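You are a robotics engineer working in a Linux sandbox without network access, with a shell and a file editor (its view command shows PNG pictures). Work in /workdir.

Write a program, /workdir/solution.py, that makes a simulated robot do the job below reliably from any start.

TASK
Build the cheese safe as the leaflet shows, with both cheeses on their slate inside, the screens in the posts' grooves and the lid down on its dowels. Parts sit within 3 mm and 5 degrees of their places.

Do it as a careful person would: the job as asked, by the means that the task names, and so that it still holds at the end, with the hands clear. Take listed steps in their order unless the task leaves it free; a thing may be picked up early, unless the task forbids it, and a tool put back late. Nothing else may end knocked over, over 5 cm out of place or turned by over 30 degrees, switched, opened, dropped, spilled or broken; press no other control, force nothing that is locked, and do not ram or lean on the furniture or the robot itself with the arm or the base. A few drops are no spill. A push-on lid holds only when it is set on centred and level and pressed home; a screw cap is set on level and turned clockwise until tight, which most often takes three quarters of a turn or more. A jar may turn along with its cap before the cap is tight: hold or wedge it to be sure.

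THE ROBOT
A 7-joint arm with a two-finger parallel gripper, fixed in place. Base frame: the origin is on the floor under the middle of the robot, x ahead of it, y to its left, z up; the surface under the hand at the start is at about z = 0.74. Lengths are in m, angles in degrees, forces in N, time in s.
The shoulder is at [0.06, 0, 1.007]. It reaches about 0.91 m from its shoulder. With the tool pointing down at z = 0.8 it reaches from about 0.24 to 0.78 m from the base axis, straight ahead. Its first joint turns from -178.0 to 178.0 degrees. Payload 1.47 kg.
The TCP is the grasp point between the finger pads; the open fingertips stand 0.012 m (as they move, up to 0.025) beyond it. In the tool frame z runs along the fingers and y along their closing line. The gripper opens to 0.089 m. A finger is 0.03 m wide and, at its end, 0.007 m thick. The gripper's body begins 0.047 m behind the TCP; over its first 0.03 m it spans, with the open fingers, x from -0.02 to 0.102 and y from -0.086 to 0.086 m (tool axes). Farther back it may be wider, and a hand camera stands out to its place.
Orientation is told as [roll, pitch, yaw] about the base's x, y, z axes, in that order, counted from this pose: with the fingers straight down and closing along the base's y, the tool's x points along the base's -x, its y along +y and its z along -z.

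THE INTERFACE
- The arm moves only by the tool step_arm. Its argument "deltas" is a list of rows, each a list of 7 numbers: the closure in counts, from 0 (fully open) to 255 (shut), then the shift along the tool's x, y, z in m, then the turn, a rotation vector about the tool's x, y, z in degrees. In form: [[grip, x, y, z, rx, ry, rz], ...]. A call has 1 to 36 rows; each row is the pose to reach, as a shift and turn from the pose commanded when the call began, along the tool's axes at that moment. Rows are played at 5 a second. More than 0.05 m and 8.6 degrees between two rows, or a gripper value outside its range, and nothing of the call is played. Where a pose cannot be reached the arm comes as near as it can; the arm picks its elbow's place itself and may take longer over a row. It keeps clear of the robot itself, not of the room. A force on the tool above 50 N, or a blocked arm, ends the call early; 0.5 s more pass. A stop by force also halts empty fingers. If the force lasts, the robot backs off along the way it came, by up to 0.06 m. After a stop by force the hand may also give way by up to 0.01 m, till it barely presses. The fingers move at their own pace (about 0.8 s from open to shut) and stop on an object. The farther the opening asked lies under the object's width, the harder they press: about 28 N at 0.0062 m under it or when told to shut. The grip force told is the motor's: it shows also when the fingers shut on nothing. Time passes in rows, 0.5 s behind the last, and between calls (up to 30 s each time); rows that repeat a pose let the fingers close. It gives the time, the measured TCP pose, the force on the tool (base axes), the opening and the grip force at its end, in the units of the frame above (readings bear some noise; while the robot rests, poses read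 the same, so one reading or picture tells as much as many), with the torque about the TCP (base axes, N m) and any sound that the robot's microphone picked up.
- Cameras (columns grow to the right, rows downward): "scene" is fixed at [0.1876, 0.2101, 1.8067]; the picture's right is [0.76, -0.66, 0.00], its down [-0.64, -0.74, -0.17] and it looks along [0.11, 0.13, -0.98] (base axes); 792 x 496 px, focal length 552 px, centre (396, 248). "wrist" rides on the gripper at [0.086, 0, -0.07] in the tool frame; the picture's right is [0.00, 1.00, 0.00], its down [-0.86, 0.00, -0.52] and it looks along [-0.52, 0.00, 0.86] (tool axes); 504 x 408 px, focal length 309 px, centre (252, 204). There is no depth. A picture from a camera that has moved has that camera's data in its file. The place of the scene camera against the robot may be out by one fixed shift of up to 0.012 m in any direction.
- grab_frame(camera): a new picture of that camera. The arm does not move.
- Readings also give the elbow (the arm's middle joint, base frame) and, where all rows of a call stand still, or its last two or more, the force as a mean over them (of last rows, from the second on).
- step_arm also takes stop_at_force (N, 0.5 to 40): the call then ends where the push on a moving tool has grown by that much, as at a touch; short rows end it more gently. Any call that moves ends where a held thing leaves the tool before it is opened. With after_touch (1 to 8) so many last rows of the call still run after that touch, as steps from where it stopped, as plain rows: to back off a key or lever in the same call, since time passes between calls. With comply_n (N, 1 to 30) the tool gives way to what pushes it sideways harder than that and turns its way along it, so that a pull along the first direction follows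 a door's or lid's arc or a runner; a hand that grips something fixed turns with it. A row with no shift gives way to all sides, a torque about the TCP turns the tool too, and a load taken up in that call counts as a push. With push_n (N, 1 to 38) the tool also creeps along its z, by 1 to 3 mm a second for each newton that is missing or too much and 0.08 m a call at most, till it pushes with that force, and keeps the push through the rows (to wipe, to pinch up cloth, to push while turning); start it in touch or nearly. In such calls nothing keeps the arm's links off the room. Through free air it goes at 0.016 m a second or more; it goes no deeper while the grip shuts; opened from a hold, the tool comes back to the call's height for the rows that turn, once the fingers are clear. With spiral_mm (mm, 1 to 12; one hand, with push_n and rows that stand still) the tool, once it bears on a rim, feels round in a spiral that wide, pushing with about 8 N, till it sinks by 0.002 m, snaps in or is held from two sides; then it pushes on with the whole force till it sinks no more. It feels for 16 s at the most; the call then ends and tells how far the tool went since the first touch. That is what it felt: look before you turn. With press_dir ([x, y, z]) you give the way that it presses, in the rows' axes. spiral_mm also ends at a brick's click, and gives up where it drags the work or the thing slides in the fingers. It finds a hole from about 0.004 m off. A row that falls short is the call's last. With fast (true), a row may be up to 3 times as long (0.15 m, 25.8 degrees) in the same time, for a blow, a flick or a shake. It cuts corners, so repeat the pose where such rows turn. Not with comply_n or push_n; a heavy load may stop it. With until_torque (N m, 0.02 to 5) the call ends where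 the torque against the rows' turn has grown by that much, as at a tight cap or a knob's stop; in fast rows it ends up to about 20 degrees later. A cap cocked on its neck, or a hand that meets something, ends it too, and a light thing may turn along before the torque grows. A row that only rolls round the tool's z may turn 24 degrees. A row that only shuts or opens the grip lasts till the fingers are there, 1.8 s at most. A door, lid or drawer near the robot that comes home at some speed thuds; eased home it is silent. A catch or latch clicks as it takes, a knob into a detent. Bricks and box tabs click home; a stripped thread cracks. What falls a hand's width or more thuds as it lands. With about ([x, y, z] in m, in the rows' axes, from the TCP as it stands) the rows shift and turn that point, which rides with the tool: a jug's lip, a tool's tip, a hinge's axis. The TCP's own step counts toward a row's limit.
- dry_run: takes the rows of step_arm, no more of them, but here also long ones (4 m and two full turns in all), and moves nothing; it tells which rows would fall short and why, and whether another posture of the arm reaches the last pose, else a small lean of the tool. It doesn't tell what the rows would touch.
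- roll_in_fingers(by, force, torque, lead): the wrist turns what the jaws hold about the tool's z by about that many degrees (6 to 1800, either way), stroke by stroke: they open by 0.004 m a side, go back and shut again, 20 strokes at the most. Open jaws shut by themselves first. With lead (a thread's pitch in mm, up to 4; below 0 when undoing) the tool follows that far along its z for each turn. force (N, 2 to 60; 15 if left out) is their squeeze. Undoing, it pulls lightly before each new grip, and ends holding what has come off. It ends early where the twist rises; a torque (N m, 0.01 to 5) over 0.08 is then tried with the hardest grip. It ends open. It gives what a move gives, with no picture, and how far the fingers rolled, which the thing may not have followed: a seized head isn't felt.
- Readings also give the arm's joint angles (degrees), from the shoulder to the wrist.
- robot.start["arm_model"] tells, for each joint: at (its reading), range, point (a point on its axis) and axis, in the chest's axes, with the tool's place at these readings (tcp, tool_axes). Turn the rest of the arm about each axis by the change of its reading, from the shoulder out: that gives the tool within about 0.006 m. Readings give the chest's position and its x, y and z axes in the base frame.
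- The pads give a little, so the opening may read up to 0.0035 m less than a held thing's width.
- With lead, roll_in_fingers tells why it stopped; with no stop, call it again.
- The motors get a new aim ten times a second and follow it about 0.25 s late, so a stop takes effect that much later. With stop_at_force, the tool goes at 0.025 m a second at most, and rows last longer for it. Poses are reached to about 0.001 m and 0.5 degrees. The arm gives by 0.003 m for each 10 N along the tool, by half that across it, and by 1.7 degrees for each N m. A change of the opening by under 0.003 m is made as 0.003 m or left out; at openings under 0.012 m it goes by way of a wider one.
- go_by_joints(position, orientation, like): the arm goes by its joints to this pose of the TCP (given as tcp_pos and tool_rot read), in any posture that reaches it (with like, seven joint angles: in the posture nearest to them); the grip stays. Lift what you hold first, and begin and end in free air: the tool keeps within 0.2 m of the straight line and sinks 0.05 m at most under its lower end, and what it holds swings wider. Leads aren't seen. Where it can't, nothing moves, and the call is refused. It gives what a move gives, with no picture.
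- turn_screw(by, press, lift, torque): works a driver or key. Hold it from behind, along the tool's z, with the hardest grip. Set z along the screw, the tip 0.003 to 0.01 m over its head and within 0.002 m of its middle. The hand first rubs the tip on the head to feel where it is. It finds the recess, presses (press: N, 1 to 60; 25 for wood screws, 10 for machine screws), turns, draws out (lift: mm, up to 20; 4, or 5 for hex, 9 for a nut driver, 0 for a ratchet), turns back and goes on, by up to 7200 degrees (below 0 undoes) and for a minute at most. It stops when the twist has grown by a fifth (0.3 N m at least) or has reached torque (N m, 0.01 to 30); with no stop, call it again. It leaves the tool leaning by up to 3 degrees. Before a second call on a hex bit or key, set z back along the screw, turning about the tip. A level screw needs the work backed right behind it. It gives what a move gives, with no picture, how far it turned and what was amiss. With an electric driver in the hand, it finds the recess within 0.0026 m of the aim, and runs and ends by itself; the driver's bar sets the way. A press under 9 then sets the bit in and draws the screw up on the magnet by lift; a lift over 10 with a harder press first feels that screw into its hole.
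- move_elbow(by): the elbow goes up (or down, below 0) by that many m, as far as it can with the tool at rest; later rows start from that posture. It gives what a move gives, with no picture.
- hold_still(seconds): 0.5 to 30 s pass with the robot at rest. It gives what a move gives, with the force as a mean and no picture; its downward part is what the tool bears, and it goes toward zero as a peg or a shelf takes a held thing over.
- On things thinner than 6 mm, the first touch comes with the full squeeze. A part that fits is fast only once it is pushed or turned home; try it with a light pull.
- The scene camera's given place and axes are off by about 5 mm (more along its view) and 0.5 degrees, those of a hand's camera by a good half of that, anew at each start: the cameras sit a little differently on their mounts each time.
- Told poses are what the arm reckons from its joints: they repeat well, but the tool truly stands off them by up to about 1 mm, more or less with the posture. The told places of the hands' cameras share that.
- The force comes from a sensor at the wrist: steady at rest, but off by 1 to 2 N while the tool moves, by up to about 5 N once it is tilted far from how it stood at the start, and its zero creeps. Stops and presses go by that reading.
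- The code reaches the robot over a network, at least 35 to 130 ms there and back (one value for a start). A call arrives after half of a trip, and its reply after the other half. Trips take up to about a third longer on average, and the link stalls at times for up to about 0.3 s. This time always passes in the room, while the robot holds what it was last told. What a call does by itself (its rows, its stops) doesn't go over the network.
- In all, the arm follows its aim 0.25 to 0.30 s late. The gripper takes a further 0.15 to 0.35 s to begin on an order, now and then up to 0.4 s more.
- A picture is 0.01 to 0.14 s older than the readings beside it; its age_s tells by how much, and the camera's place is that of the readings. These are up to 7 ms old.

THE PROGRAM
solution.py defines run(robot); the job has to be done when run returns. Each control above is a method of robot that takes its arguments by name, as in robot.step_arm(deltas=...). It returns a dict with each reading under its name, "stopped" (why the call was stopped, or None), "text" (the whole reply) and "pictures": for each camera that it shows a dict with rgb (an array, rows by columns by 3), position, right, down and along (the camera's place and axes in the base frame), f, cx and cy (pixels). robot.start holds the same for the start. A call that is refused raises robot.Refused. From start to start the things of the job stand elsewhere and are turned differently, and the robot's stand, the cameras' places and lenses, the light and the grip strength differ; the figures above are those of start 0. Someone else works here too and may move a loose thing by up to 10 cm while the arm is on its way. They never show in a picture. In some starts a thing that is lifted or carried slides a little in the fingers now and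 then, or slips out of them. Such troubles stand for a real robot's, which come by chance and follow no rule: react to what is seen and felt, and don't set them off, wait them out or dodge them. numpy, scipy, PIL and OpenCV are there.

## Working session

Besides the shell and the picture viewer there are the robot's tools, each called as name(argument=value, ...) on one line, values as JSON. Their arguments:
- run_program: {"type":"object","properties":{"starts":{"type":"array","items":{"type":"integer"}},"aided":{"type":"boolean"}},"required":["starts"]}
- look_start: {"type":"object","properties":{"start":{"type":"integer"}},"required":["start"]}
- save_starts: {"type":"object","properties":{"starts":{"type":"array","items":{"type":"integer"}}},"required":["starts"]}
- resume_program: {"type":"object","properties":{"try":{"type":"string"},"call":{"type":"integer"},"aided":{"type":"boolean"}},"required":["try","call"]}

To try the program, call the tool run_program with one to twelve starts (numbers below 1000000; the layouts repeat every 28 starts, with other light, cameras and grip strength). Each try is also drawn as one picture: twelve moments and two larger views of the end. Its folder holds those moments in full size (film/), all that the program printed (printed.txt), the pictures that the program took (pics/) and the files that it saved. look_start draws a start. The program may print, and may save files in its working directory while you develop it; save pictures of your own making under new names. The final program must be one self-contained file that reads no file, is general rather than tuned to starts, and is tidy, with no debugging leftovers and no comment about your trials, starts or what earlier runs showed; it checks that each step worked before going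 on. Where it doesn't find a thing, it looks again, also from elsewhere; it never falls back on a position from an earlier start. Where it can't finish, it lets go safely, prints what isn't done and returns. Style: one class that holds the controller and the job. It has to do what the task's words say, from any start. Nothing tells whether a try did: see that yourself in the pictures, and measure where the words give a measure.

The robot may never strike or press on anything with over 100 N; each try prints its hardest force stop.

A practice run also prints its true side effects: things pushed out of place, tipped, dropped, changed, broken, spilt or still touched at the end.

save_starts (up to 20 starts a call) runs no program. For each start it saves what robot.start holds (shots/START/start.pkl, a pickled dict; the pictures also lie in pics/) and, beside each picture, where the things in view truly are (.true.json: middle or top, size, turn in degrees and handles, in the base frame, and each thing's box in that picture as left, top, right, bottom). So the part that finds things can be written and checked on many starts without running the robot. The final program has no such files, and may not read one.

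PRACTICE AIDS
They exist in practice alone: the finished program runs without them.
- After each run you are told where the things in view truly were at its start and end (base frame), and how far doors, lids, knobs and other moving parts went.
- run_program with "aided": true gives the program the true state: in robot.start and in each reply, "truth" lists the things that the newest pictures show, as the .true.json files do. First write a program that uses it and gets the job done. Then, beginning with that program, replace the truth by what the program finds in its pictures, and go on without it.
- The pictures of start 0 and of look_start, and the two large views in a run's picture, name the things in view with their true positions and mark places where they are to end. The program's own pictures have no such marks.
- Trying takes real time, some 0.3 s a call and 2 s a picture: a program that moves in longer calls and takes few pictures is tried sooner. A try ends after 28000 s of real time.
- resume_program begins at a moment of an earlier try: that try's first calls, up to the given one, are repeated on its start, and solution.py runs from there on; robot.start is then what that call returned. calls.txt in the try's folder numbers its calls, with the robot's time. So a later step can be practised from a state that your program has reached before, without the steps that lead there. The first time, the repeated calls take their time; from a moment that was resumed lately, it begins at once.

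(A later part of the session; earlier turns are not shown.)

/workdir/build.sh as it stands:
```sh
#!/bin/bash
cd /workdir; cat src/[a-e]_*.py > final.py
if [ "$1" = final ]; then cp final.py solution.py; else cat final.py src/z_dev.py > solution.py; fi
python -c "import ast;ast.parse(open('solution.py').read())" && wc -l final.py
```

```bash
cd /workdir && cat src/z_dev.py; ls runs | tail -20; ls start0/pics
```

```text
# ======== development only
import builtins, pickle, time, traceback
np.set_printoptions(precision=2, suppress=True, linewidth=200)
_LOG = open('log.txt', 'w')
def log(*a): builtins.print(*a, file=_LOG, flush=True)
def print(*a): log('PRINT', *a); builtins.print(*a)
K = CheeseSafeBuilder
NAMES = {'base': 'cheese safe base', 'post holder': 'post holder', 'screen rack': 'screen holder', 'post': 'grooved post', 'slate': 'cheese slate', 'lid': 'cheese safe lid'}
S = SimpleNamespace(n=0, truth=[], calls=0)
def _mm(d): return np.r_[d[:3] * 1000, d[3:]].round(1)
def _truth(item, T):
    c = [t for t in S.truth if t['name'] == NAMES.get(item.name, item.name)]
    if not c: return ''
    mid = apply(T, ((item.model.corners.min(0) + item.model.corners.max(0)) / 2)[None])[0]
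    t = min(c, key=lambda t: norm(mid - t['centre']))
    return f"| vs truth {((mid - t['centre']) * 1000).round(1)} yaw {wrap(heading(T) - t['yaw'], 90):.1f} tilt {t['tilt']}"
def _wrap(name, after=None, before=None):
    f = getattr(K, name)
    def g(self, *a, **k):
        if before: before(self, *a, **k)
        r = f(self, *a, **k)
        if after: after(self, r, *a, **k)
        return r
    setattr(K, name, g)
def _look(self):
    o = self.robot.grab_frame(camera='wrist'); S.truth = o.get('truth', []); S.n += 1; S.calls += 1
    pic = o['pictures']['wrist']
    pickle.dump(dict(pictures={'wrist': {k: v for k, v in pic.items() if k != 'rgb'}}, truth=S.truth, corr=self.correction, held=self.held.name if self.held else None,
                     reading={k: v for k, v in self.reading.items() if k != 'pictures'}, things=[(t.name, t.pose) for t in self.things]), open(f'L{S.n:03d}.pkl', 'wb'))
    cv2.imwrite(f'L{S.n:03d}.png', pic['rgb'][..., ::-1])
    log(f'  look {S.n} call {S.calls} t={self.reading["t"]} z={self.tool[2,3]:.3f} r={radius(self.tool):.3f} tw={twist(self.tool):.0f} tilt={tilt(self.tool):.0f} J3={self.reading["joint angles"][2]:.0f} open={self.reading["opening"]} gf={self.reading["gripper_force"]}')
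    return make_view(pic, self.tool, self.reading['opening'], self.correction)
K.look = _look
def _note(self, r, reply):
    if reply is not self.robot.start: S.calls += 1
    if reply.get('sound'): log('  SOUND', reply['sound'], 't', reply['t'])
_wrap('note', _note)
def _play(self, r, poses, **k):
    if not r or k.get('push_n'):
        log('  stop', self.reading['stopped'], k, 'short', _mm(step_between(self.tool, poses[-1])), 'F', self.reading['force'], 'open', self.reading['opening'], 't', self.reading['t'], 'call', S.calls)
        if k.get('push_n') or not self.reading['stopped']: log('     ', self.reading['text'][:300].replace('\n', ' '))
_wrap('play', _play)
_wrap('match', lambda s, r, item, starts, *a: log(f'    match {item.name} q={r[1]:.2f} moved', _mm(step_between(starts[0], r[0])), _truth(item, r[0])))
_wrap('confirm', lambda s, r, item, views: r or log('    NOT confirmed', item.name, colour_score(item.model, item.pose[None], views)))
_wrap('discover', lambda s, r, item, *a: log('    discover', item.name, r, None if item.pose is None else (item.pose[:3, 3].round(3).tolist(), round(heading(item.pose)))))
_search = search
def search(*a):
    r = _search(*a); log(f'    search {r[1]:.2f}'); return r
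_wrap('calibrate', lambda s, r, e: log('  correction', _mm(step_between(np.eye(4), s.correction)), 'base yaw', round(heading(s.base.pose), 1), 'label', [round(float(label_score(s.base.pose @ pose(yaw=y), e + r)), 2) for y in (0, 180)]))
_wrap('install', None, lambda s, p: log('==', p.name, 't', s.reading['t'], 'call', S.calls))
_wrap('choose_grasp', lambda s, g, p: log(f'  grasp tilt {tilt(g):.0f} effort {s.effort(p.pose @ g, p, .01):.2f} seat {s.best_seat(p, g)[0]:.2f} stretch {stretch(p.pose @ g):.3f}'))
_wrap('grip', lambda s, r, w: log(f'  grip {w:.4f} ->', s.reading['opening'], s.reading['gripper_force'], 'F', s.reading['force']))
_wrap('let_go', None, lambda s, p: log('  let go; in base', _mm(step_between(s.base.pose, p.pose))[:3]))
_wrap('check', lambda s, r, p, seat: log('  CHECK', p.name, r, _mm(step_between(s.base.pose @ seat, p.pose))))
for _n in ('bring_nearer', 'work_in', 'recover', 'find'): _wrap(_n, None, lambda s, p, *a, _n=_n: log('  >>', _n, p.name))
def run(robot):
    try: CheeseSafeBuilder(robot).run()
    except Exception: log(traceback.format_exc()); raise
011_start6
011_start7
011_start8
011_start9
012_start11
012_start12
012_start13
012_start6
012_start7
012_start9
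013_start14
013_start15
013_start16
013_start17
013_start18
013_start19
013_start20
013_start21
013_start22
013_start23
000_scene.json
000_scene.png
000_wrist.json
000_wrist.png
```

```bash
cd /workdir && ./build.sh && nproc && free -g
```

```text
1062 final.py
2
               total        used        free      shared  buff/cache   available
Mem:               3           0           3           0           0           3
Swap:              0           0           0
```

run_program(starts=[0,1,2], aided=true)

```text
start 0: the program ran to its end; ended at 675 s after 437 calls; force stops 0; side effects: none; picture: runs/014_start0/film.png
truly, at the start (base frame, m): cheese safe base middle [0.383, 0.409, 0.75], turned 159.0 degrees; grooved post middle [0.017, 0.567, 0.818], turned -45.0 degrees; grooved post middle [0.058, 0.527, 0.818], turned -45.0 degrees; grooved post middle [0.099, 0.486, 0.818], turned -45.0 degrees; grooved post middle [0.14, 0.445, 0.818], turned -45.0 degrees; short screen middle [0.148, 0.592, 0.805], turned -48.0 degrees; short screen middle [0.178, 0.619, 0.805], turned -48.0 degrees; long screen middle [0.208, 0.645, 0.805], turned -48.0 degrees; long screen middle [0.237, 0.672, 0.805], turned -48.0 degrees; cheese slate middle [0.434, 0.145, 0.775], turned 33.0 degrees; round cheese middle [0.495, 0.008, 0.755], turned 113.0 degrees; square cheese middle [0.638, 0.083, 0.753], turned 57.0 degrees; cheese safe lid middle [0.599, 0.25, 0.762], turned -48.0 degrees; post holder middle [0.079, 0.506, 0.75], turned -45.0 degrees
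truly, at the end (base frame, m): cheese safe base middle [0.383, 0.409, 0.75], turned 159.0 degrees; grooved post middle [0.28, 0.38, 0.818], turned -22.0 degrees; grooved post middle [0.438, 0.317, 0.818], turned -112.0 degrees; grooved post middle [0.328, 0.5, 0.818], turned -111.0 degrees; long screen middle [0.359, 0.348, 0.817], turned 158.0 degrees; cheese safe lid middle [0.384, 0.409, 0.897], turned -21.0 degrees; cheese safe leaflet middle [0.488, 0.685, 0.873], turned -53.0 degrees; screen holder middle [0.193, 0.632, 0.754], turned -48.0 degrees; post holder middle [0.079, 0.506, 0.75], turned -45.0 degrees
long screen: the arm was stopped (out of reach); trying again
lid: the arm was stopped (out of reach); trying again
lid: the arm was stopped (out of reach); trying again
lid: the arm was stopped (out of reach); trying again
lid: the arm was stopped (out of reach); trying again
lid: the arm was stopped (out of reach); trying again
lid: the arm was stopped (out of reach); trying again
lid: the arm was stopped (out of reach); trying again
lid: the arm was stopped (out of reach); trying again
Stopped: the lid won't go into its place.
Not in place: lid

start 1: the program ran to its end; ended at 266 s after 159 calls; force stops 0; side effects: none; picture: runs/014_start1/film.png
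truly, at the start (base frame, m): cheese safe base middle [0.317, 0.478, 0.75], turned -125.0 degrees; grooved post middle [-0.016, 0.6, 0.818], turned -43.0 degrees; grooved post middle [0.027, 0.561, 0.818], turned -43.0 degrees; grooved post middle [0.069, 0.522, 0.818], turned -43.0 degrees; grooved post middle [0.112, 0.482, 0.818], turned -43.0 degrees; short screen middle [0.053, 0.669, 0.805], turned -32.0 degrees; short screen middle [0.074, 0.703, 0.805], turned -32.0 degrees; long screen middle [0.095, 0.737, 0.805], turned -32.0 degrees; long screen middle [0.116, 0.771, 0.805], turned -32.0 degrees; cheese slate middle [0.378, 0.25, 0.775], turned -52.0 degrees; round cheese middle [0.598, 0.195, 0.755], turned 156.0 degrees; square cheese middle [0.478, 0.13, 0.753], turned 72.0 degrees; cheese safe lid middle [0.524, 0.343, 0.762], turned -39.0 degrees; post holder middle [0.048, 0.541, 0.75], turned -43.0 degrees; screen holder middle [0.084, 0.72, 0.754], turned -32.0 degrees
truly, at the end (base frame, m): cheese safe base middle [0.317, 0.478, 0.75], turned -125.0 degrees; grooved post middle [0.321, 0.371, 0.818], turned -35.0 degrees; grooved post middle [0.215, 0.446, 0.818], turned -35.0 degrees; grooved post middle [0.419, 0.51, 0.818], turned -35.0 degrees; grooved post middle [0.312, 0.585, 0.818], turned -125.0 degrees; short screen middle [0.053, 0.669, 0.805], turned -32.0 degrees; short screen middle [0.074, 0.703, 0.805], turned -32.0 degrees; long screen middle [0.095, 0.737, 0.805], turned -32.0 degrees; long screen middle [0.116, 0.771, 0.805], turned -32.0 degrees; cheese slate middle [0.317, 0.478, 0.795], turned 55.0 degrees; round cheese middle [0.339, 0.511, 0.781], turned 83.0 degrees; square cheese middle [0.296, 0.448, 0.779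], turned 55.0 degrees; cheese safe lid middle [0.524, 0.343, 0.762], turned -39.0 degrees
square cheese: the arm was stopped (stopped in row 20: the held thing left the tool; the commanded pose is now the measured one); trying again
Stopped: the square cheese is nowhere to be seen.
Not in place: square cheese, short screen, short screen, long screen, long screen, lid

start 2: the program ran to its end; ended at 686 s after 459 calls; force stops 0; side effects: none; picture: runs/014_start2/film.png
truly, at the start (base frame, m): cheese safe base middle [0.446, 0.338, 0.75], turned -139.0 degrees; grooved post middle [0.162, 0.556, 0.818], turned -58.0 degrees; grooved post middle [0.193, 0.506, 0.818], turned -58.0 degrees; grooved post middle [0.224, 0.457, 0.818], turned -58.0 degrees; grooved post middle [0.254, 0.408, 0.818], turned -58.0 degrees; short screen middle [0.34, 0.542, 0.805], turned -33.0 degrees; short screen middle [0.362, 0.576, 0.805], turned -33.0 degrees; long screen middle [0.384, 0.609, 0.805], turned -33.0 degrees; long screen middle [0.406, 0.643, 0.805], turned -33.0 degrees; cheese slate middle [0.604, 0.166, 0.775], turned -45.0 degrees; round cheese middle [0.567, 0.022, 0.755], turned -171.0 degrees; square cheese middle [0.433, 0.121, 0.753], turned -83.0 degrees; cheese safe lid middle [0.816, 0.24, 0.762], turned -150.0 degrees; post holder middle [0.208, 0.482, 0.75], turned -58.0 degrees; screen holder middle [0.373, 0.593, 0.754], turned -33.0 degrees; cheese safe leaflet middle [0.71, 0.586, 0.873], turned -57.0 degrees
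truly, at the end (base frame, m): cheese safe base middle [0.446, 0.338, 0.75], turned -139.0 degrees; grooved post middle [0.339, 0.331, 0.818], turned -47.0 degrees; grooved post middle [0.425, 0.234, 0.818], turned -49.0 degrees; grooved post middle [0.467, 0.444, 0.818], turned -48.0 degrees; grooved post middle [0.553, 0.346, 0.818], turned -139.0 degrees; short screen middle [0.382, 0.283, 0.817], turned -49.0 degrees; cheese safe lid middle [0.447, 0.339, 0.897], turned -139.0 degrees; screen holder middle [0.374, 0.594, 0.754], turned -33.0 degrees; post holder middle [0.208, 0.482, 0.75], turned -58.0 degrees; cheese safe leaflet middle [0.71, 0.586, 0.873], turned -57.0 degrees
slate: the arm was stopped (stopped in row 5: the held thing left the tool; the commanded pose is now the measured one); trying again
long screen: the arm was stopped (out of reach); trying again
lid: the arm was stopped (out of reach); trying again
lid: the arm was stopped (out of reach); trying again
lid: the arm was stopped (out of reach); trying again
lid: the arm was stopped (out of reach); trying again
lid: the arm was stopped (out of reach); trying again
lid: the arm was stopped (out of reach); trying again
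lid: the arm was stopped (out of reach); trying again
lid: the arm was stopped (out of reach); trying again
Stopped: the lid won't go into its place.
Not in place: lid
```

```bash
cd /workdir && cut -c1-210 runs/014_start0/log.txt | head -230
```

```text
  look 1 call 3 t=4.5 z=1.110 r=0.510 tw=0 tilt=28 J3=7 open=0.0888 gf=0.0
  look 2 call 5 t=7.7 z=1.109 r=0.509 tw=0 tilt=28 J3=-8 open=0.0888 gf=0.0
  look 3 call 7 t=10.7 z=1.110 r=0.508 tw=-0 tilt=28 J3=-23 open=0.0888 gf=0.1
  look 4 call 9 t=13.9 z=1.110 r=0.509 tw=0 tilt=28 J3=-35 open=0.0888 gf=0.1
    search 1.00
    match base q=0.65 moved [ 1.9 -1.1  0.   0.   0.  -0.3] | vs truth [2.4 0.4 0. ] yaw -0.4 tilt 0
    discover base True ([0.385, 0.409, 0.74], 159)
  look 5 call 11 t=21.1 z=0.970 r=0.468 tw=138 tilt=0 J3=-0 open=0.0888 gf=0.0
  look 6 call 14 t=30.1 z=0.930 r=0.512 tw=-103 tilt=0 J3=17 open=0.0888 gf=0.1
  look 7 call 16 t=34.0 z=0.970 r=0.590 tw=-15 tilt=0 J3=7 open=0.0888 gf=0.0
  correction [-0.3  2.7  2.   0.1 -0.3  0.3] base yaw 158.6 label [-2.07, -3.87]
    search 0.94
    match post holder q=0.86 moved [-3.3  2.6  0.   0.   0.   3.9] | vs truth [-1.4  0.2  0. ] yaw 0.2 tilt 0
    discover post holder True ([0.078, 0.506, 0.74], 135)
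    search 0.97
    match screen rack q=0.89 moved [-5.7  2.3  0.   0.   0.  -0.1] | vs truth [-1.2  0.4  0. ] yaw 0.3 tilt 0
    discover screen rack True ([0.192, 0.632, 0.74], -48)
    search 1.00
    match slate q=0.97 moved [2.1 1.6 0.  0.  0.  1. ] | vs truth [-0.4  1.3  0.5] yaw 0.1 tilt 0
    discover slate True ([0.434, 0.146, 0.74], 33)
    search 1.00
    match round cheese q=0.94 moved [  0.8  -5.2   0.    0.    0.  -20.1] | vs truth [-0.6  0.6  0.5] yaw -25.2 tilt 0
    discover round cheese True ([0.494, 0.009, 0.74], -2)
    search 1.00
    match square cheese q=0.84 moved [-1.2  1.4  0.   0.   0.   4.4] | vs truth [-0.8  1.1 -0.5] yaw -0.5 tilt 0
    discover square cheese True ([0.637, 0.084, 0.74], 146)
    search 1.00
    match lid q=0.87 moved [-0.5  2.   0.   0.   0.   0.9] | vs truth [-0.8  1.  -0.4] yaw 0.5 tilt 0
    discover lid True ([0.598, 0.251, 0.74], 132)
== post t 34.0 call 16
  grasp tilt 0 effort 0.20 seat 0.02 stretch 0.387
  look 8 call 18 t=51.5 z=0.921 r=0.452 tw=35 tilt=0 J3=18 open=0.042 gf=0.1
    match post holder q=0.88 moved [ 0.3  0.3  0.   0.   0.  -0. ] | vs truth [-1.8  0.1  0. ] yaw 0.1 tilt 0
    match post q=0.86 moved [-0.3 -0.5  0.  -0.3  0.2 -0.1] | vs truth [-1.  -0.2 -0.2] yaw -0.0 tilt 0
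  grip 0.0000 -> 0.024 27.8 F [-0.1, -0.3, 1.2]
  look 9 call 25 t=64.5 z=0.907 r=0.611 tw=-23 tilt=0 J3=1 open=0.024 gf=27.9
    match post q=0.88 moved [ 1.6 -0.2 -1.6  0.2 -0.  -0. ] | vs truth [-1.3  0.7 -0.1] yaw -0.3 tilt 1
    match base q=0.98 moved [ 0.3 -0.1  0.   0.   0.   0. ] | vs truth [-1.3  0.6  0. ] yaw -0.4 tilt 0
  look 10 call 28 t=68.0 z=0.868 r=0.611 tw=-23 tilt=0 J3=2 open=0.024 gf=27.9
    match post q=0.90 moved [-0.   0.   0.2 -0.1  0.   0.1] | vs truth [-2.   0.8  0.7] yaw -0.3 tilt 0
    match base q=0.94 moved [0.1 0.3 0.  0.  0.  0.1] | vs truth [-1.5  0.4  0. ] yaw -0.3 tilt 0
  look 11 call 30 t=69.2 z=0.868 r=0.612 tw=-23 tilt=1 J3=2 open=0.024 gf=27.9
    match post q=0.89 moved [ 0.   0.1 -0.4  0.   0.   0. ] | vs truth [-1.7  0.7 -0.2] yaw -0.2 tilt 0
    match base q=0.93 moved [-0.  -0.2  0.   0.   0.  -0.1] | vs truth [-1.4  0.6  0. ] yaw -0.3 tilt 0
  stop stopped in row 3: the force on the tool changed by as much as was asked; the commanded pose now lies on the row's line, as far along as the tool got {'stop_at_force': 8} short [ 0.2 -0.1  5.9 -0.2 -0.2  
  let go; in base [-84.8 -65.1  19.9]
  grip 0.0420 -> 0.042 0.0 F [-0.1, 0.0, 0.1]
  look 12 call 35 t=75.7 z=0.921 r=0.612 tw=-23 tilt=0 J3=2 open=0.042 gf=0.1
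    match base q=0.95 moved [-0.3 -0.1  0.   0.   0.  -0.1] | vs truth [-1.1  0.6  0. ] yaw -0.4 tilt 0
    match post q=0.79 moved [ 0.1  0.3  0.2 -0.1  0.1  0.1] | vs truth [-1.6  0.8 -0.1] yaw -0.4 tilt 0
  CHECK post True [ 0.1  0.3  0.2 -0.1  0.1  0.1]
== post t 75.7 call 35
  grasp tilt 0 effort 0.08 seat 0.00 stretch 0.421
  look 13 call 37 t=79.8 z=0.920 r=0.488 tw=-49 tilt=0 J3=26 open=0.042 gf=0.0
    match post holder q=0.88 moved [-0.7  0.1  0.   0.   0.   0.3] | vs truth [-1.4 -0.4  0. ] yaw 0.4 tilt 0
    match post q=0.87 moved [ 0.  -0.4 -0.  -0.3 -0.1  0.1] | vs truth [-0.7 -0.8 -0.3] yaw 0.5 tilt 0
  grip 0.0000 -> 0.024 27.9 F [0.0, 0.0, 0.3]
  look 14 call 44 t=93.0 z=0.906 r=0.569 tw=-6 tilt=0 J3=10 open=0.024 gf=28.2
    match post q=0.86 moved [-0.9  0.7 -2.8  0.4  0.3 -0.1] | vs truth [-1.8  0.3 -0. ] yaw 0.2 tilt 1
    match base q=0.96 moved [-0.2  0.4  0.   0.   0.   0.1] | vs truth [-1.   0.1  0. ] yaw -0.4 tilt 0
  look 15 call 47 t=96.2 z=0.868 r=0.568 tw=-7 tilt=0 J3=10 open=0.024 gf=27.5
    match post q=0.95 moved [ 0.6  0.1 -0.5 -0.  -0.3 -0.2] | vs truth [-1.5  0.1 -0.3] yaw 0.6 tilt 0
    match base q=0.93 moved [ 0.4 -0.1  0.   0.   0.   0.1] | vs truth [-1.3  0.3  0. ] yaw -0.3 tilt 0
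  look 16 call 49 t=97.6 z=0.869 r=0.568 tw=-7 tilt=0 J3=10 open=0.024 gf=28.5
    match post q=0.95 moved [-0.   0.   0.1  0.   0.  -0. ] | vs truth [-1.6  0.8  0.2] yaw 0.7 tilt 1
    match base q=0.90 moved [-0.  0.  0.  0.  0.  0.] | vs truth [-1.3  0.3  0. ] yaw -0.3 tilt 0
  stop stopped in row 3: the force on the tool changed by as much as was asked; the commanded pose now lies on the row's line, as far along as the tool got {'stop_at_force': 8} short [-0.6  0.4  6.   0.  -0.1 -
  let go; in base [ 85.3 -65.7  20. ]
  grip 0.0420 -> 0.042 0.2 F [0.2, 0.2, 0.2]
  look 17 call 54 t=104.2 z=0.921 r=0.568 tw=-7 tilt=0 J3=11 open=0.042 gf=0.0
    match base q=0.94 moved [-0.3 -0.1  0.   0.   0.  -0. ] | vs truth [-1.1  0.2  0. ] yaw -0.3 tilt 0
    match post q=0.87 moved [ 0.2 -0.1  0.  -0.2 -0.2 -0.2] | vs truth [-1.7  0.7 -0.2] yaw 0.5 tilt 0
  CHECK post True [ 0.2 -0.1  0.  -0.2 -0.2 -0.2]
== post t 104.2 call 54
  grasp tilt 0 effort 0.06 seat 0.03 stretch 0.459
  look 18 call 56 t=107.8 z=0.921 r=0.525 tw=-45 tilt=0 J3=30 open=0.042 gf=0.0
    match post holder q=0.88 moved [ 0.4  0.1  0.   0.   0.  -0. ] | vs truth [-1.8 -0.2  0. ] yaw 0.4 tilt 0
    match post q=0.84 moved [ 0.3 -0.3  0.  -0.3 -0.2 -0.1] | vs truth [-1.5 -0.8 -0.2] yaw 0.3 tilt 0
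  grip 0.0000 -> 0.024 27.8 F [-0.2, 0.0, 0.0]
  look 19 call 63 t=121.9 z=0.905 r=0.492 tw=-29 tilt=0 J3=8 open=0.024 gf=27.8
    match post q=0.88 moved [-0.6  1.6 -3.1  0.   0.2  0. ] | vs truth [-1.7  0.5  0.3] yaw -0.1 tilt 0
    match base q=0.97 moved [ 0.5 -0.5  0.   0.   0.  -0. ] | vs truth [-1.3  0.8  0. ] yaw -0.3 tilt 0
  look 20 call 66 t=125.3 z=0.867 r=0.494 tw=-28 tilt=0 J3=3 open=0.024 gf=27.8
    match post q=0.93 moved [ 0.1 -0.2  0.2 -0.  -0.  -0.1] | vs truth [-1.5  0.5  0.9] yaw 0.3 tilt 0
    match base q=0.94 moved [ 0.2  0.3  0.   0.   0.  -0.1] | vs truth [-1.6  0.6  0. ] yaw -0.4 tilt 0
  look 21 call 68 t=126.7 z=0.867 r=0.493 tw=-29 tilt=0 J3=3 open=0.024 gf=28.0
    match post q=0.88 moved [ 0.2  0.1  0.  -0.  -0.1 -0.1] | vs truth [-1.6  0.7  0.3] yaw -0.3 tilt 0
    match base q=0.94 moved [ 0.3 -0.3  0.   0.   0.   0. ] | vs truth [-1.8  1.   0. ] yaw -0.4 tilt 0
  look 22 call 70 t=128.1 z=0.867 r=0.494 tw=-29 tilt=0 J3=3 open=0.024 gf=27.4
    match post q=0.89 moved [-0.3 -0.  -0.1  0.   0.1 -0. ] | vs truth [-1.7  0.4  0.4] yaw -0.3 tilt 0
    match base q=0.94 moved [-0.1  0.2  0.   0.   0.   0. ] | vs truth [-1.7  0.8  0. ] yaw -0.3 tilt 0
  stop stopped in row 3: the force on the tool changed by as much as was asked; the commanded pose now lies on the row's line, as far along as the tool got {'stop_at_force': 8} short [-0.7  0.3  6.2 -0.   0.2 -
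  let go; in base [-84.7  64.5  20.2]
  grip 0.0420 -> 0.042 0.0 F [-0.4, 0.4, 0.1]
  look 23 call 75 t=134.7 z=0.921 r=0.492 tw=-29 tilt=0 J3=4 open=0.042 gf=0.2
    match base q=0.93 moved [-0.5 -0.1  0.   0.   0.   0. ] | vs truth [-1.2  0.7  0. ] yaw -0.3 tilt 0
    match post q=0.77 moved [-0.1  0.3 -0.1 -0.2 -0.2  0.3] | vs truth [-1.3  1.1 -0.4] yaw -0.1 tilt 0
  CHECK post True [-0.1  0.3 -0.1 -0.2 -0.2  0.3]
== post t 134.7 call 75
  grasp tilt 0 effort 0.07 seat 0.00 stretch 0.501
  look 24 call 77 t=139.2 z=0.921 r=0.568 tw=49 tilt=0 J3=23 open=0.042 gf=0.0
    match post holder q=0.93 moved [ 0.4 -0.7  0.   0.   0.  -0.1] | vs truth [-1.5  0.5  0. ] yaw 0.3 tilt 0
    match post q=0.91 moved [-0.1 -0.1  0.1 -0.1  0.1 -0.2] | vs truth [-1.4  0.7 -0.2] yaw 0.1 tilt 0
  grip 0.0000 -> 0.024 28.1 F [-0.2, 0.6, 0.4]
  look 25 call 84 t=152.2 z=0.906 r=0.438 tw=-9 tilt=0 J3=10 open=0.024 gf=28.0
    match post q=0.88 moved [ 0.1  0.8 -3.   0.3  0.   0.2] | vs truth [-1.6  0.5 -0. ] yaw -0.2 tilt 0
    match base q=0.94 moved [-0.1  0.5  0.   0.   0.  -0.2] | vs truth [-1.3  0.2  0. ] yaw -0.6 tilt 0
  look 26 call 87 t=155.5 z=0.867 r=0.439 tw=-8 tilt=0 J3=10 open=0.024 gf=28.2
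    match post q=0.86 moved [ 0.3 -0.   0.4 -0.1  0.1  0.1] | vs truth [-1.4  1.   0.5] yaw 0.4 tilt 0
    match base q=0.94 moved [ 0.4 -0.3  0.   0.   0.   0.1] | vs truth [-1.6  0.7  0. ] yaw -0.5 tilt 0
  stop stopped in row 3: the force on the tool changed by as much as was asked; the commanded pose now lies on the row's line, as far along as the tool got {'stop_at_force': 8} short [-0.9  0.5  6.4  0.1 -0.2 -
  let go; in base [85.3 63.9 20.4]
  grip 0.0420 -> 0.042 0.1 F [-0.3, 0.1, 0.5]
  look 27 call 92 t=162.1 z=0.921 r=0.440 tw=-8 tilt=0 J3=10 open=0.042 gf=0.0
    match base q=0.91 moved [-0.5 -0.1  0.   0.   0.   0.1] | vs truth [-1.1  0.6  0. ] yaw -0.4 tilt 0
    match post q=0.84 moved [ 0.  -0.2 -0.  -0.3  0.2 -0.1] | vs truth [-1.3  0.1 -0.3] yaw 0.4 tilt 0
  CHECK post True [ 0.  -0.2 -0.  -0.3  0.2 -0.1]
== slate t 162.1 call 92
  grasp tilt 0 effort 0.00 seat 0.17 stretch 0.329
  look 28 call 94 t=165.8 z=0.876 r=0.402 tw=-12 tilt=0 J3=-8 open=0.0452 gf=0.1
    match slate q=0.13 moved [-0.7  3.7  0.   0.   0.   0.6] | vs truth [ 54.  -12.   -0.5] yaw 0.7 tilt 0
    NOT confirmed slate [0.32]
  >> recover slate
  >> find slate
  look 29 call 96 t=168.8 z=1.110 r=0.362 tw=0 tilt=28 J3=-3 open=0.0452 gf=0.1
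    search 0.96
    match slate q=0.94 moved [-0.6  1.9  0.   0.   0.  -2.3] | vs truth [-0.   0.2  0.5] yaw 0.1 tilt 0
    discover slate True ([0.353, 0.169, 0.74], 30)
  grasp tilt 0 effort 0.00 seat 0.17 stretch 0.266
  look 30 call 98 t=171.9 z=0.877 r=0.338 tw=-0 tilt=0 J3=-0 open=0.0452 gf=0.1
    match slate q=0.94 moved [-0.2  0.6  0.   0.   0.   0.3] | vs truth [-0.5  0.6  0.5] yaw 0.4 tilt 0
  look 31 call 101 t=176.1 z=0.807 r=0.338 tw=-0 tilt=0 J3=-0 open=0.0452 gf=0.1
    match slate q=0.80 moved [-0.4  0.5  0.   0.   0.   0.1] | vs truth [-1.1  0.8  0.5] yaw 0.5 tilt 0
  grip 0.0000 -> 0.0176 28.0 F [-0.2, 0.5, 0.7]
  look 32 call 105 t=183.1 z=0.974 r=0.520 tw=73 tilt=0 J3=16 open=0.0176 gf=28.3
    match slate q=0.86 moved [-1.  -0.2 -3.6  0.2  0.4  0.1] | vs truth [-1.4  0.8 -0.7] yaw -0.0 tilt 0
    match base q=0.45 moved [ 0.   0.1  0.   0.   0.  -0.1] | vs truth [-1.2  0.5  0. ] yaw -0.5 tilt 0
    NOT confirmed base [0.42]
  look 33 call 108 t=190.2 z=0.839 r=0.520 tw=73 tilt=0 J3=15 open=0.0176 gf=28.6
    match slate q=0.91 moved [-0.6  0.3  0.2  0.1 -0.5 -0. ] | vs truth [-2.1  1.7 -0.9] yaw 0.5 tilt 0
    match base q=0.91 moved [-0.3 -0.3  0.   0.   0.   0.1] | vs truth [-0.7  0.7  0. ] yaw -0.4 tilt 0
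    NOT confirmed base [0.43]
  look 34 call 110 t=191.7 z=0.839 r=0.521 tw=73 tilt=0 J3=15 open=0.0176 gf=28.2
    match slate q=0.85 moved [ 0.7 -0.  -0.3  0.1 -0.3  0.1] | vs truth [-1.3  1.6 -0.3] yaw 0.5 tilt 0
    match base q=0.91 moved [-0.6 -0.3  0.   0.   0.   0.1] | vs truth [-0.5  0.6  0. ] yaw -0.3 tilt 0
    NOT confirmed base [0.43]
  look 35 call 112 t=193.0 z=0.839 r=0.521 tw=73 tilt=1 J3=15 open=0.0176 gf=28.0
    match slate q=0.82 moved [ 0.1  0.4 -0.1  0.   0.2 -0.1] | vs truth [-1.3  1.2 -0.8] yaw 0.6 tilt 1
    match base q=0.89 moved [-0.7 -0.5  0.   0.   0.   0.1] | vs truth [-0.3  0.7  0. ] yaw -0.3 tilt 0
    NOT confirmed base [0.42]
  stop stopped in row 2: the force on the tool changed by as much as was asked; the commanded pose now lies on the row's line, as far along as the tool got {'stop_at_force': 4} short [ 0.4  0.5  5.6  0.1  0.1 -
  let go; in base [ 0.6 -0.5 19.6]
  grip 0.0450 -> 0.0448 0.0 F [0.0, -0.1, 0.3]
  look 36 call 117 t=199.4 z=0.897 r=0.520 tw=73 tilt=0 J3=16 open=0.0448 gf=0.1
    match base q=0.89 moved [-0.3  0.   0.   0.   0.   0.1] | vs truth [-0.9  0.4  0. ] yaw -0.3 tilt 0
    NOT confirmed base [0.37]
    match slate q=0.94 moved [0.7 0.2 0.  0.  0.  0.1] | vs truth [-0.5  0.5  0.5] yaw 0.7 tilt 0
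  CHECK slate True [0.7 0.2 0.  0.  0.  0.1]
== round cheese t 199.4 call 117
  grasp tilt 0 effort 0.00 seat 1.31 stretch 0.359
  look 37 call 119 t=204.7 z=0.835 r=0.435 tw=3 tilt=0 J3=-6 open=0.0677 gf=0.0
    match round cheese q=0.91 moved [-0.3  0.4  0.   0.   0.   0.2] | vs truth [-0.9  1.   0.5] yaw -25.0 tilt 0
  look 38 call 122 t=208.9 z=0.765 r=0.434 tw=3 tilt=0 J3=-5 open=0.0677 gf=0.1
    match round cheese q=0.91 moved [-0.4  0.3  0.   0.   0.  -0.1] | vs truth [-1.3  1.3  0.5] yaw -25.1 tilt 0
  grip 0.0422 -> 0.0436 4.1 F [0.1, 0.0, 0.4]
  look 39 call 127 t=218.6 z=0.877 r=0.533 tw=69 tilt=0 J3=15 open=0.0436 gf=4.3
    match round cheese q=0.90 moved [-0.4  0.5 -3.5 -0.2  0.3 -0. ] | vs truth [-1.5  1.9 -0.5] yaw -25.4 tilt 0
    match base q=0.92 moved [0.  0.  0.  0.  0.  0.1] | vs truth [-1.1  0.5  0. ] yaw -0.3 tilt 0
    NOT confirmed base [0.4]
  look 40 call 130 t=223.3 z=0.804 r=0.533 tw=69 tilt=1 J3=14 open=0.0436 gf=3.9
    match round cheese q=0.90 moved [ 0.1 -0.1  0.2 -0.2  0.   0. ] | vs truth [-2.1  1.5 -0.5] yaw -25.5 tilt 0
    match base q=0.83 moved [ 0.2 -0.2  0.   0.   0.   0.1] | vs truth [-1.3  0.8  0. ] yaw -0.3 tilt 0
    NOT confirmed base [0.48]
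  stop stopped in row 2: the force on the tool changed by as much as was asked; the commanded pose now lies on the row's line, as far along as the tool got {'stop_at_force': 3} short [ 0.1 -0.4  5.  -0.1  0.1 -
  let go; in base [-37.9   0.4  25. ]
  grip 0.0680 -> 0.0684 0.0 F [0.1, 0.0, 0.2]
  look 41 call 135 t=230.4 z=0.862 r=0.533 tw=69 tilt=1 J3=15 open=0.0684 gf=0.0
    match base q=0.91 moved [-0.  -0.2  0.   0.   0.   0.1] | vs truth [-1.   0.7  0. ] yaw -0.3 tilt 0
    NOT confirmed base [0.42]
    match round cheese q=0.93 moved [ 0.4 -0.3 -0.   0.   0.   0. ] | vs truth [-1.5  1.3  0.5] yaw -25.4 tilt 0
  CHECK round cheese True [ 0.4 -0.3 -0.   0.   0.   0. ]
== square cheese t 230.4 call 135
  grasp tilt 0 effort 0.05 seat 1.25 stretch 0.507
  look 42 call 137 t=235.5 z=0.836 r=0.584 tw=42 tilt=0 J3=0 open=0.0684 gf=0.0
    match square cheese q=0.94 moved [ 0.6 -0.2  0.   0.   0.   0.4] | vs truth [-1.2  1.6 -0.5] yaw -0.1 tilt 0
  look 43 call 140 t=239.7 z=0.767 r=0.584 tw=41 tilt=0 J3=0 open=0.0684 gf=0.0
    match square cheese q=0.90 moved [ 0.4 -0.4  0.   0.   0.   0.1] | vs truth [-1.3  2.2 -0.5] yaw 0.0 tilt 0
  grip 0.0402 -> 0.042 5.9 F [-0.1, 0.1, 2.7]
  look 44 call 145 t=250.0 z=0.877 r=0.513 tw=77 tilt=0 J3=18 open=0.0416 gf=5.4
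    match square cheese q=0.85 moved [ 0.2 -0.5 -3.4 -0.  -0.  -0. ] | vs truth [-1.8  1.  -1. ] yaw 0.3 tilt 0
    match base q=0.90 moved [-0.4 -0.1  0.   0.   0.   0.1] | vs truth [-0.7  0.5  0. ] yaw -0.3 tilt 0
    NOT confirmed base [0.41]
  look 45 call 148 t=254.8 z=0.806 r=0.511 tw=77 tilt=0 J3=16 open=0.0416 gf=5.9
    match square cheese q=0.82 moved [-0.2 -0.5 -0.1 -0.2 -0.1 -0.1] | vs truth [-2.2  1.8 -0.7] yaw -0.2 tilt 0
    match base q=0.89 moved [ 0.1 -0.3  0.   0.   0.   0.1] | vs truth [-1.1  0.9  0. ] yaw -0.3 tilt 0
    NOT confirmed base [0.5]
  stop stopped in row 2: the force on the tool changed by as much as was asked; the commanded pose now lies on the row's line, as far along as the tool got {'stop_at_force': 3} short [-0.2 -0.1  4.8 -0.2  0.   
  let go; in base [37.8 -0.1 24.8]
  grip 0.0680 -> 0.0684 0.0 F [0.1, 0.1, 0.0]
  look 46 call 153 t=261.0 z=0.863 r=0.511 tw=77 tilt=0 J3=18 open=0.0684 gf=0.0
    match base q=0.95 moved [-0.1 -0.   0.   0.   0.   0.1] | vs truth [-1.   0.5  0. ] yaw -0.3 tilt 0
    NOT confirmed base [0.42]
    match square cheese q=0.85 moved [-0.9  0.  -0.   0.   0.   0.2] | vs truth [-1.7  1.1 -0.5] yaw -0.2 tilt 0
  CHECK square cheese True [-0.9  0.  -0.   0.   0.   0.2]
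== short screen t 261.0 call 153
  grasp tilt 0 effort 0.08 seat 0.02 stretch 0.530
  look 47 call 156 t=268.3 z=0.920 r=0.599 tw=-51 tilt=0 J3=42 open=0.0224 gf=0.1
    match screen rack q=0.84 moved [-0.2 -0.1  0.   0.   0.   0. ] | vs truth [-1.4  0.5  0. ] yaw 0.3 tilt 0
    match short screen q=0.91 moved [ 0.1 -0.   0.3  0.2  0.   0.1] | vs truth [-0.9 -0.1 -0.1] yaw 0.4 tilt 0
  grip 0.0000 -> 0.0056 26.7 F [-0.1, 0.2, 0.3]
  look 48 call 162 t=280.5 z=1.016 r=0.551 tw=-26 tilt=0 J3=26 open=0.0056 gf=26.8
    match short screen q=0.87 moved [-0.5 -0.5 -0.9  0.   0.2  0.1] | vs truth [-0.8  0.6  1.7] yaw -0.2 tilt 0
    match base q=0.94 moved [-0.6  0.1  0.   0.   0.   0.1] | vs truth [-0.7  0.3  0. ] yaw -0.4 tilt 0
    NOT confirmed base [0.41]
  look 49 call 165 t=283.3 z=0.993 r=0.552 tw=-26 tilt=0 J3=26 open=0.0056 gf=26.5
    match short screen q=0.90 moved [ 0.5 -0.4 -2.  -0.1 -0.3  0.1] | vs truth [-0.8  0.9 -0.7] yaw -0.1 tilt 0
    match base q=0.94 moved [-0.5 -0.1  0.   0.   0.   0. ] | vs truth [-0.7  0.5  0. ] yaw -0.4 tilt 0
    NOT confirmed base [0.48]
  look 50 call 167 t=284.7 z=0.995 r=0.551 tw=-25 tilt=0 J3=26 open=0.0056 gf=26.6
    match short screen q=0.88 moved [-0.2  0.3 -0.3  0.1  0.   0. ] | vs truth [-1.6  1.  -0.2] yaw 0.4 tilt 0
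    match base q=0.93 moved [-0.3 -0.2  0.   0.   0.   0.1] | vs truth [-0.7  0.6  0. ] yaw -0.4 tilt 0
    NOT confirmed base [0.47]
  stop stopped in row 14: the force on the tool changed by as much as was asked; the commanded pose now lies on the row's line, as far along as the tool got {'stop_at_force': 10} short [-0.9  0.   5.7  0.1 -0.1
  let go; in base [-85.1  -1.   19.7]
  grip 0.0220 -> 0.022 0.1 F [0.2, 0.0, 0.5]
  look 51 call 172 t=296.1 z=0.932 r=0.551 tw=-25 tilt=0 J3=25 open=0.022 gf=0.0
    match base q=0.91 moved [-0.2  0.3  0.   0.   0.   0.1] | vs truth [-1.1  0.2  0. ] yaw -0.3 tilt 0
    match short screen q=0.81 moved [-1.  -0.2  0.6  0.1 -0.2 -0.3] | vs truth [-0.6  1.6  0.3] yaw 0.4 tilt 0
  CHECK short screen True [-1.  -0.2  0.6  0.1 -0.2 -0.3]
== short screen t 296.1 call 172
```

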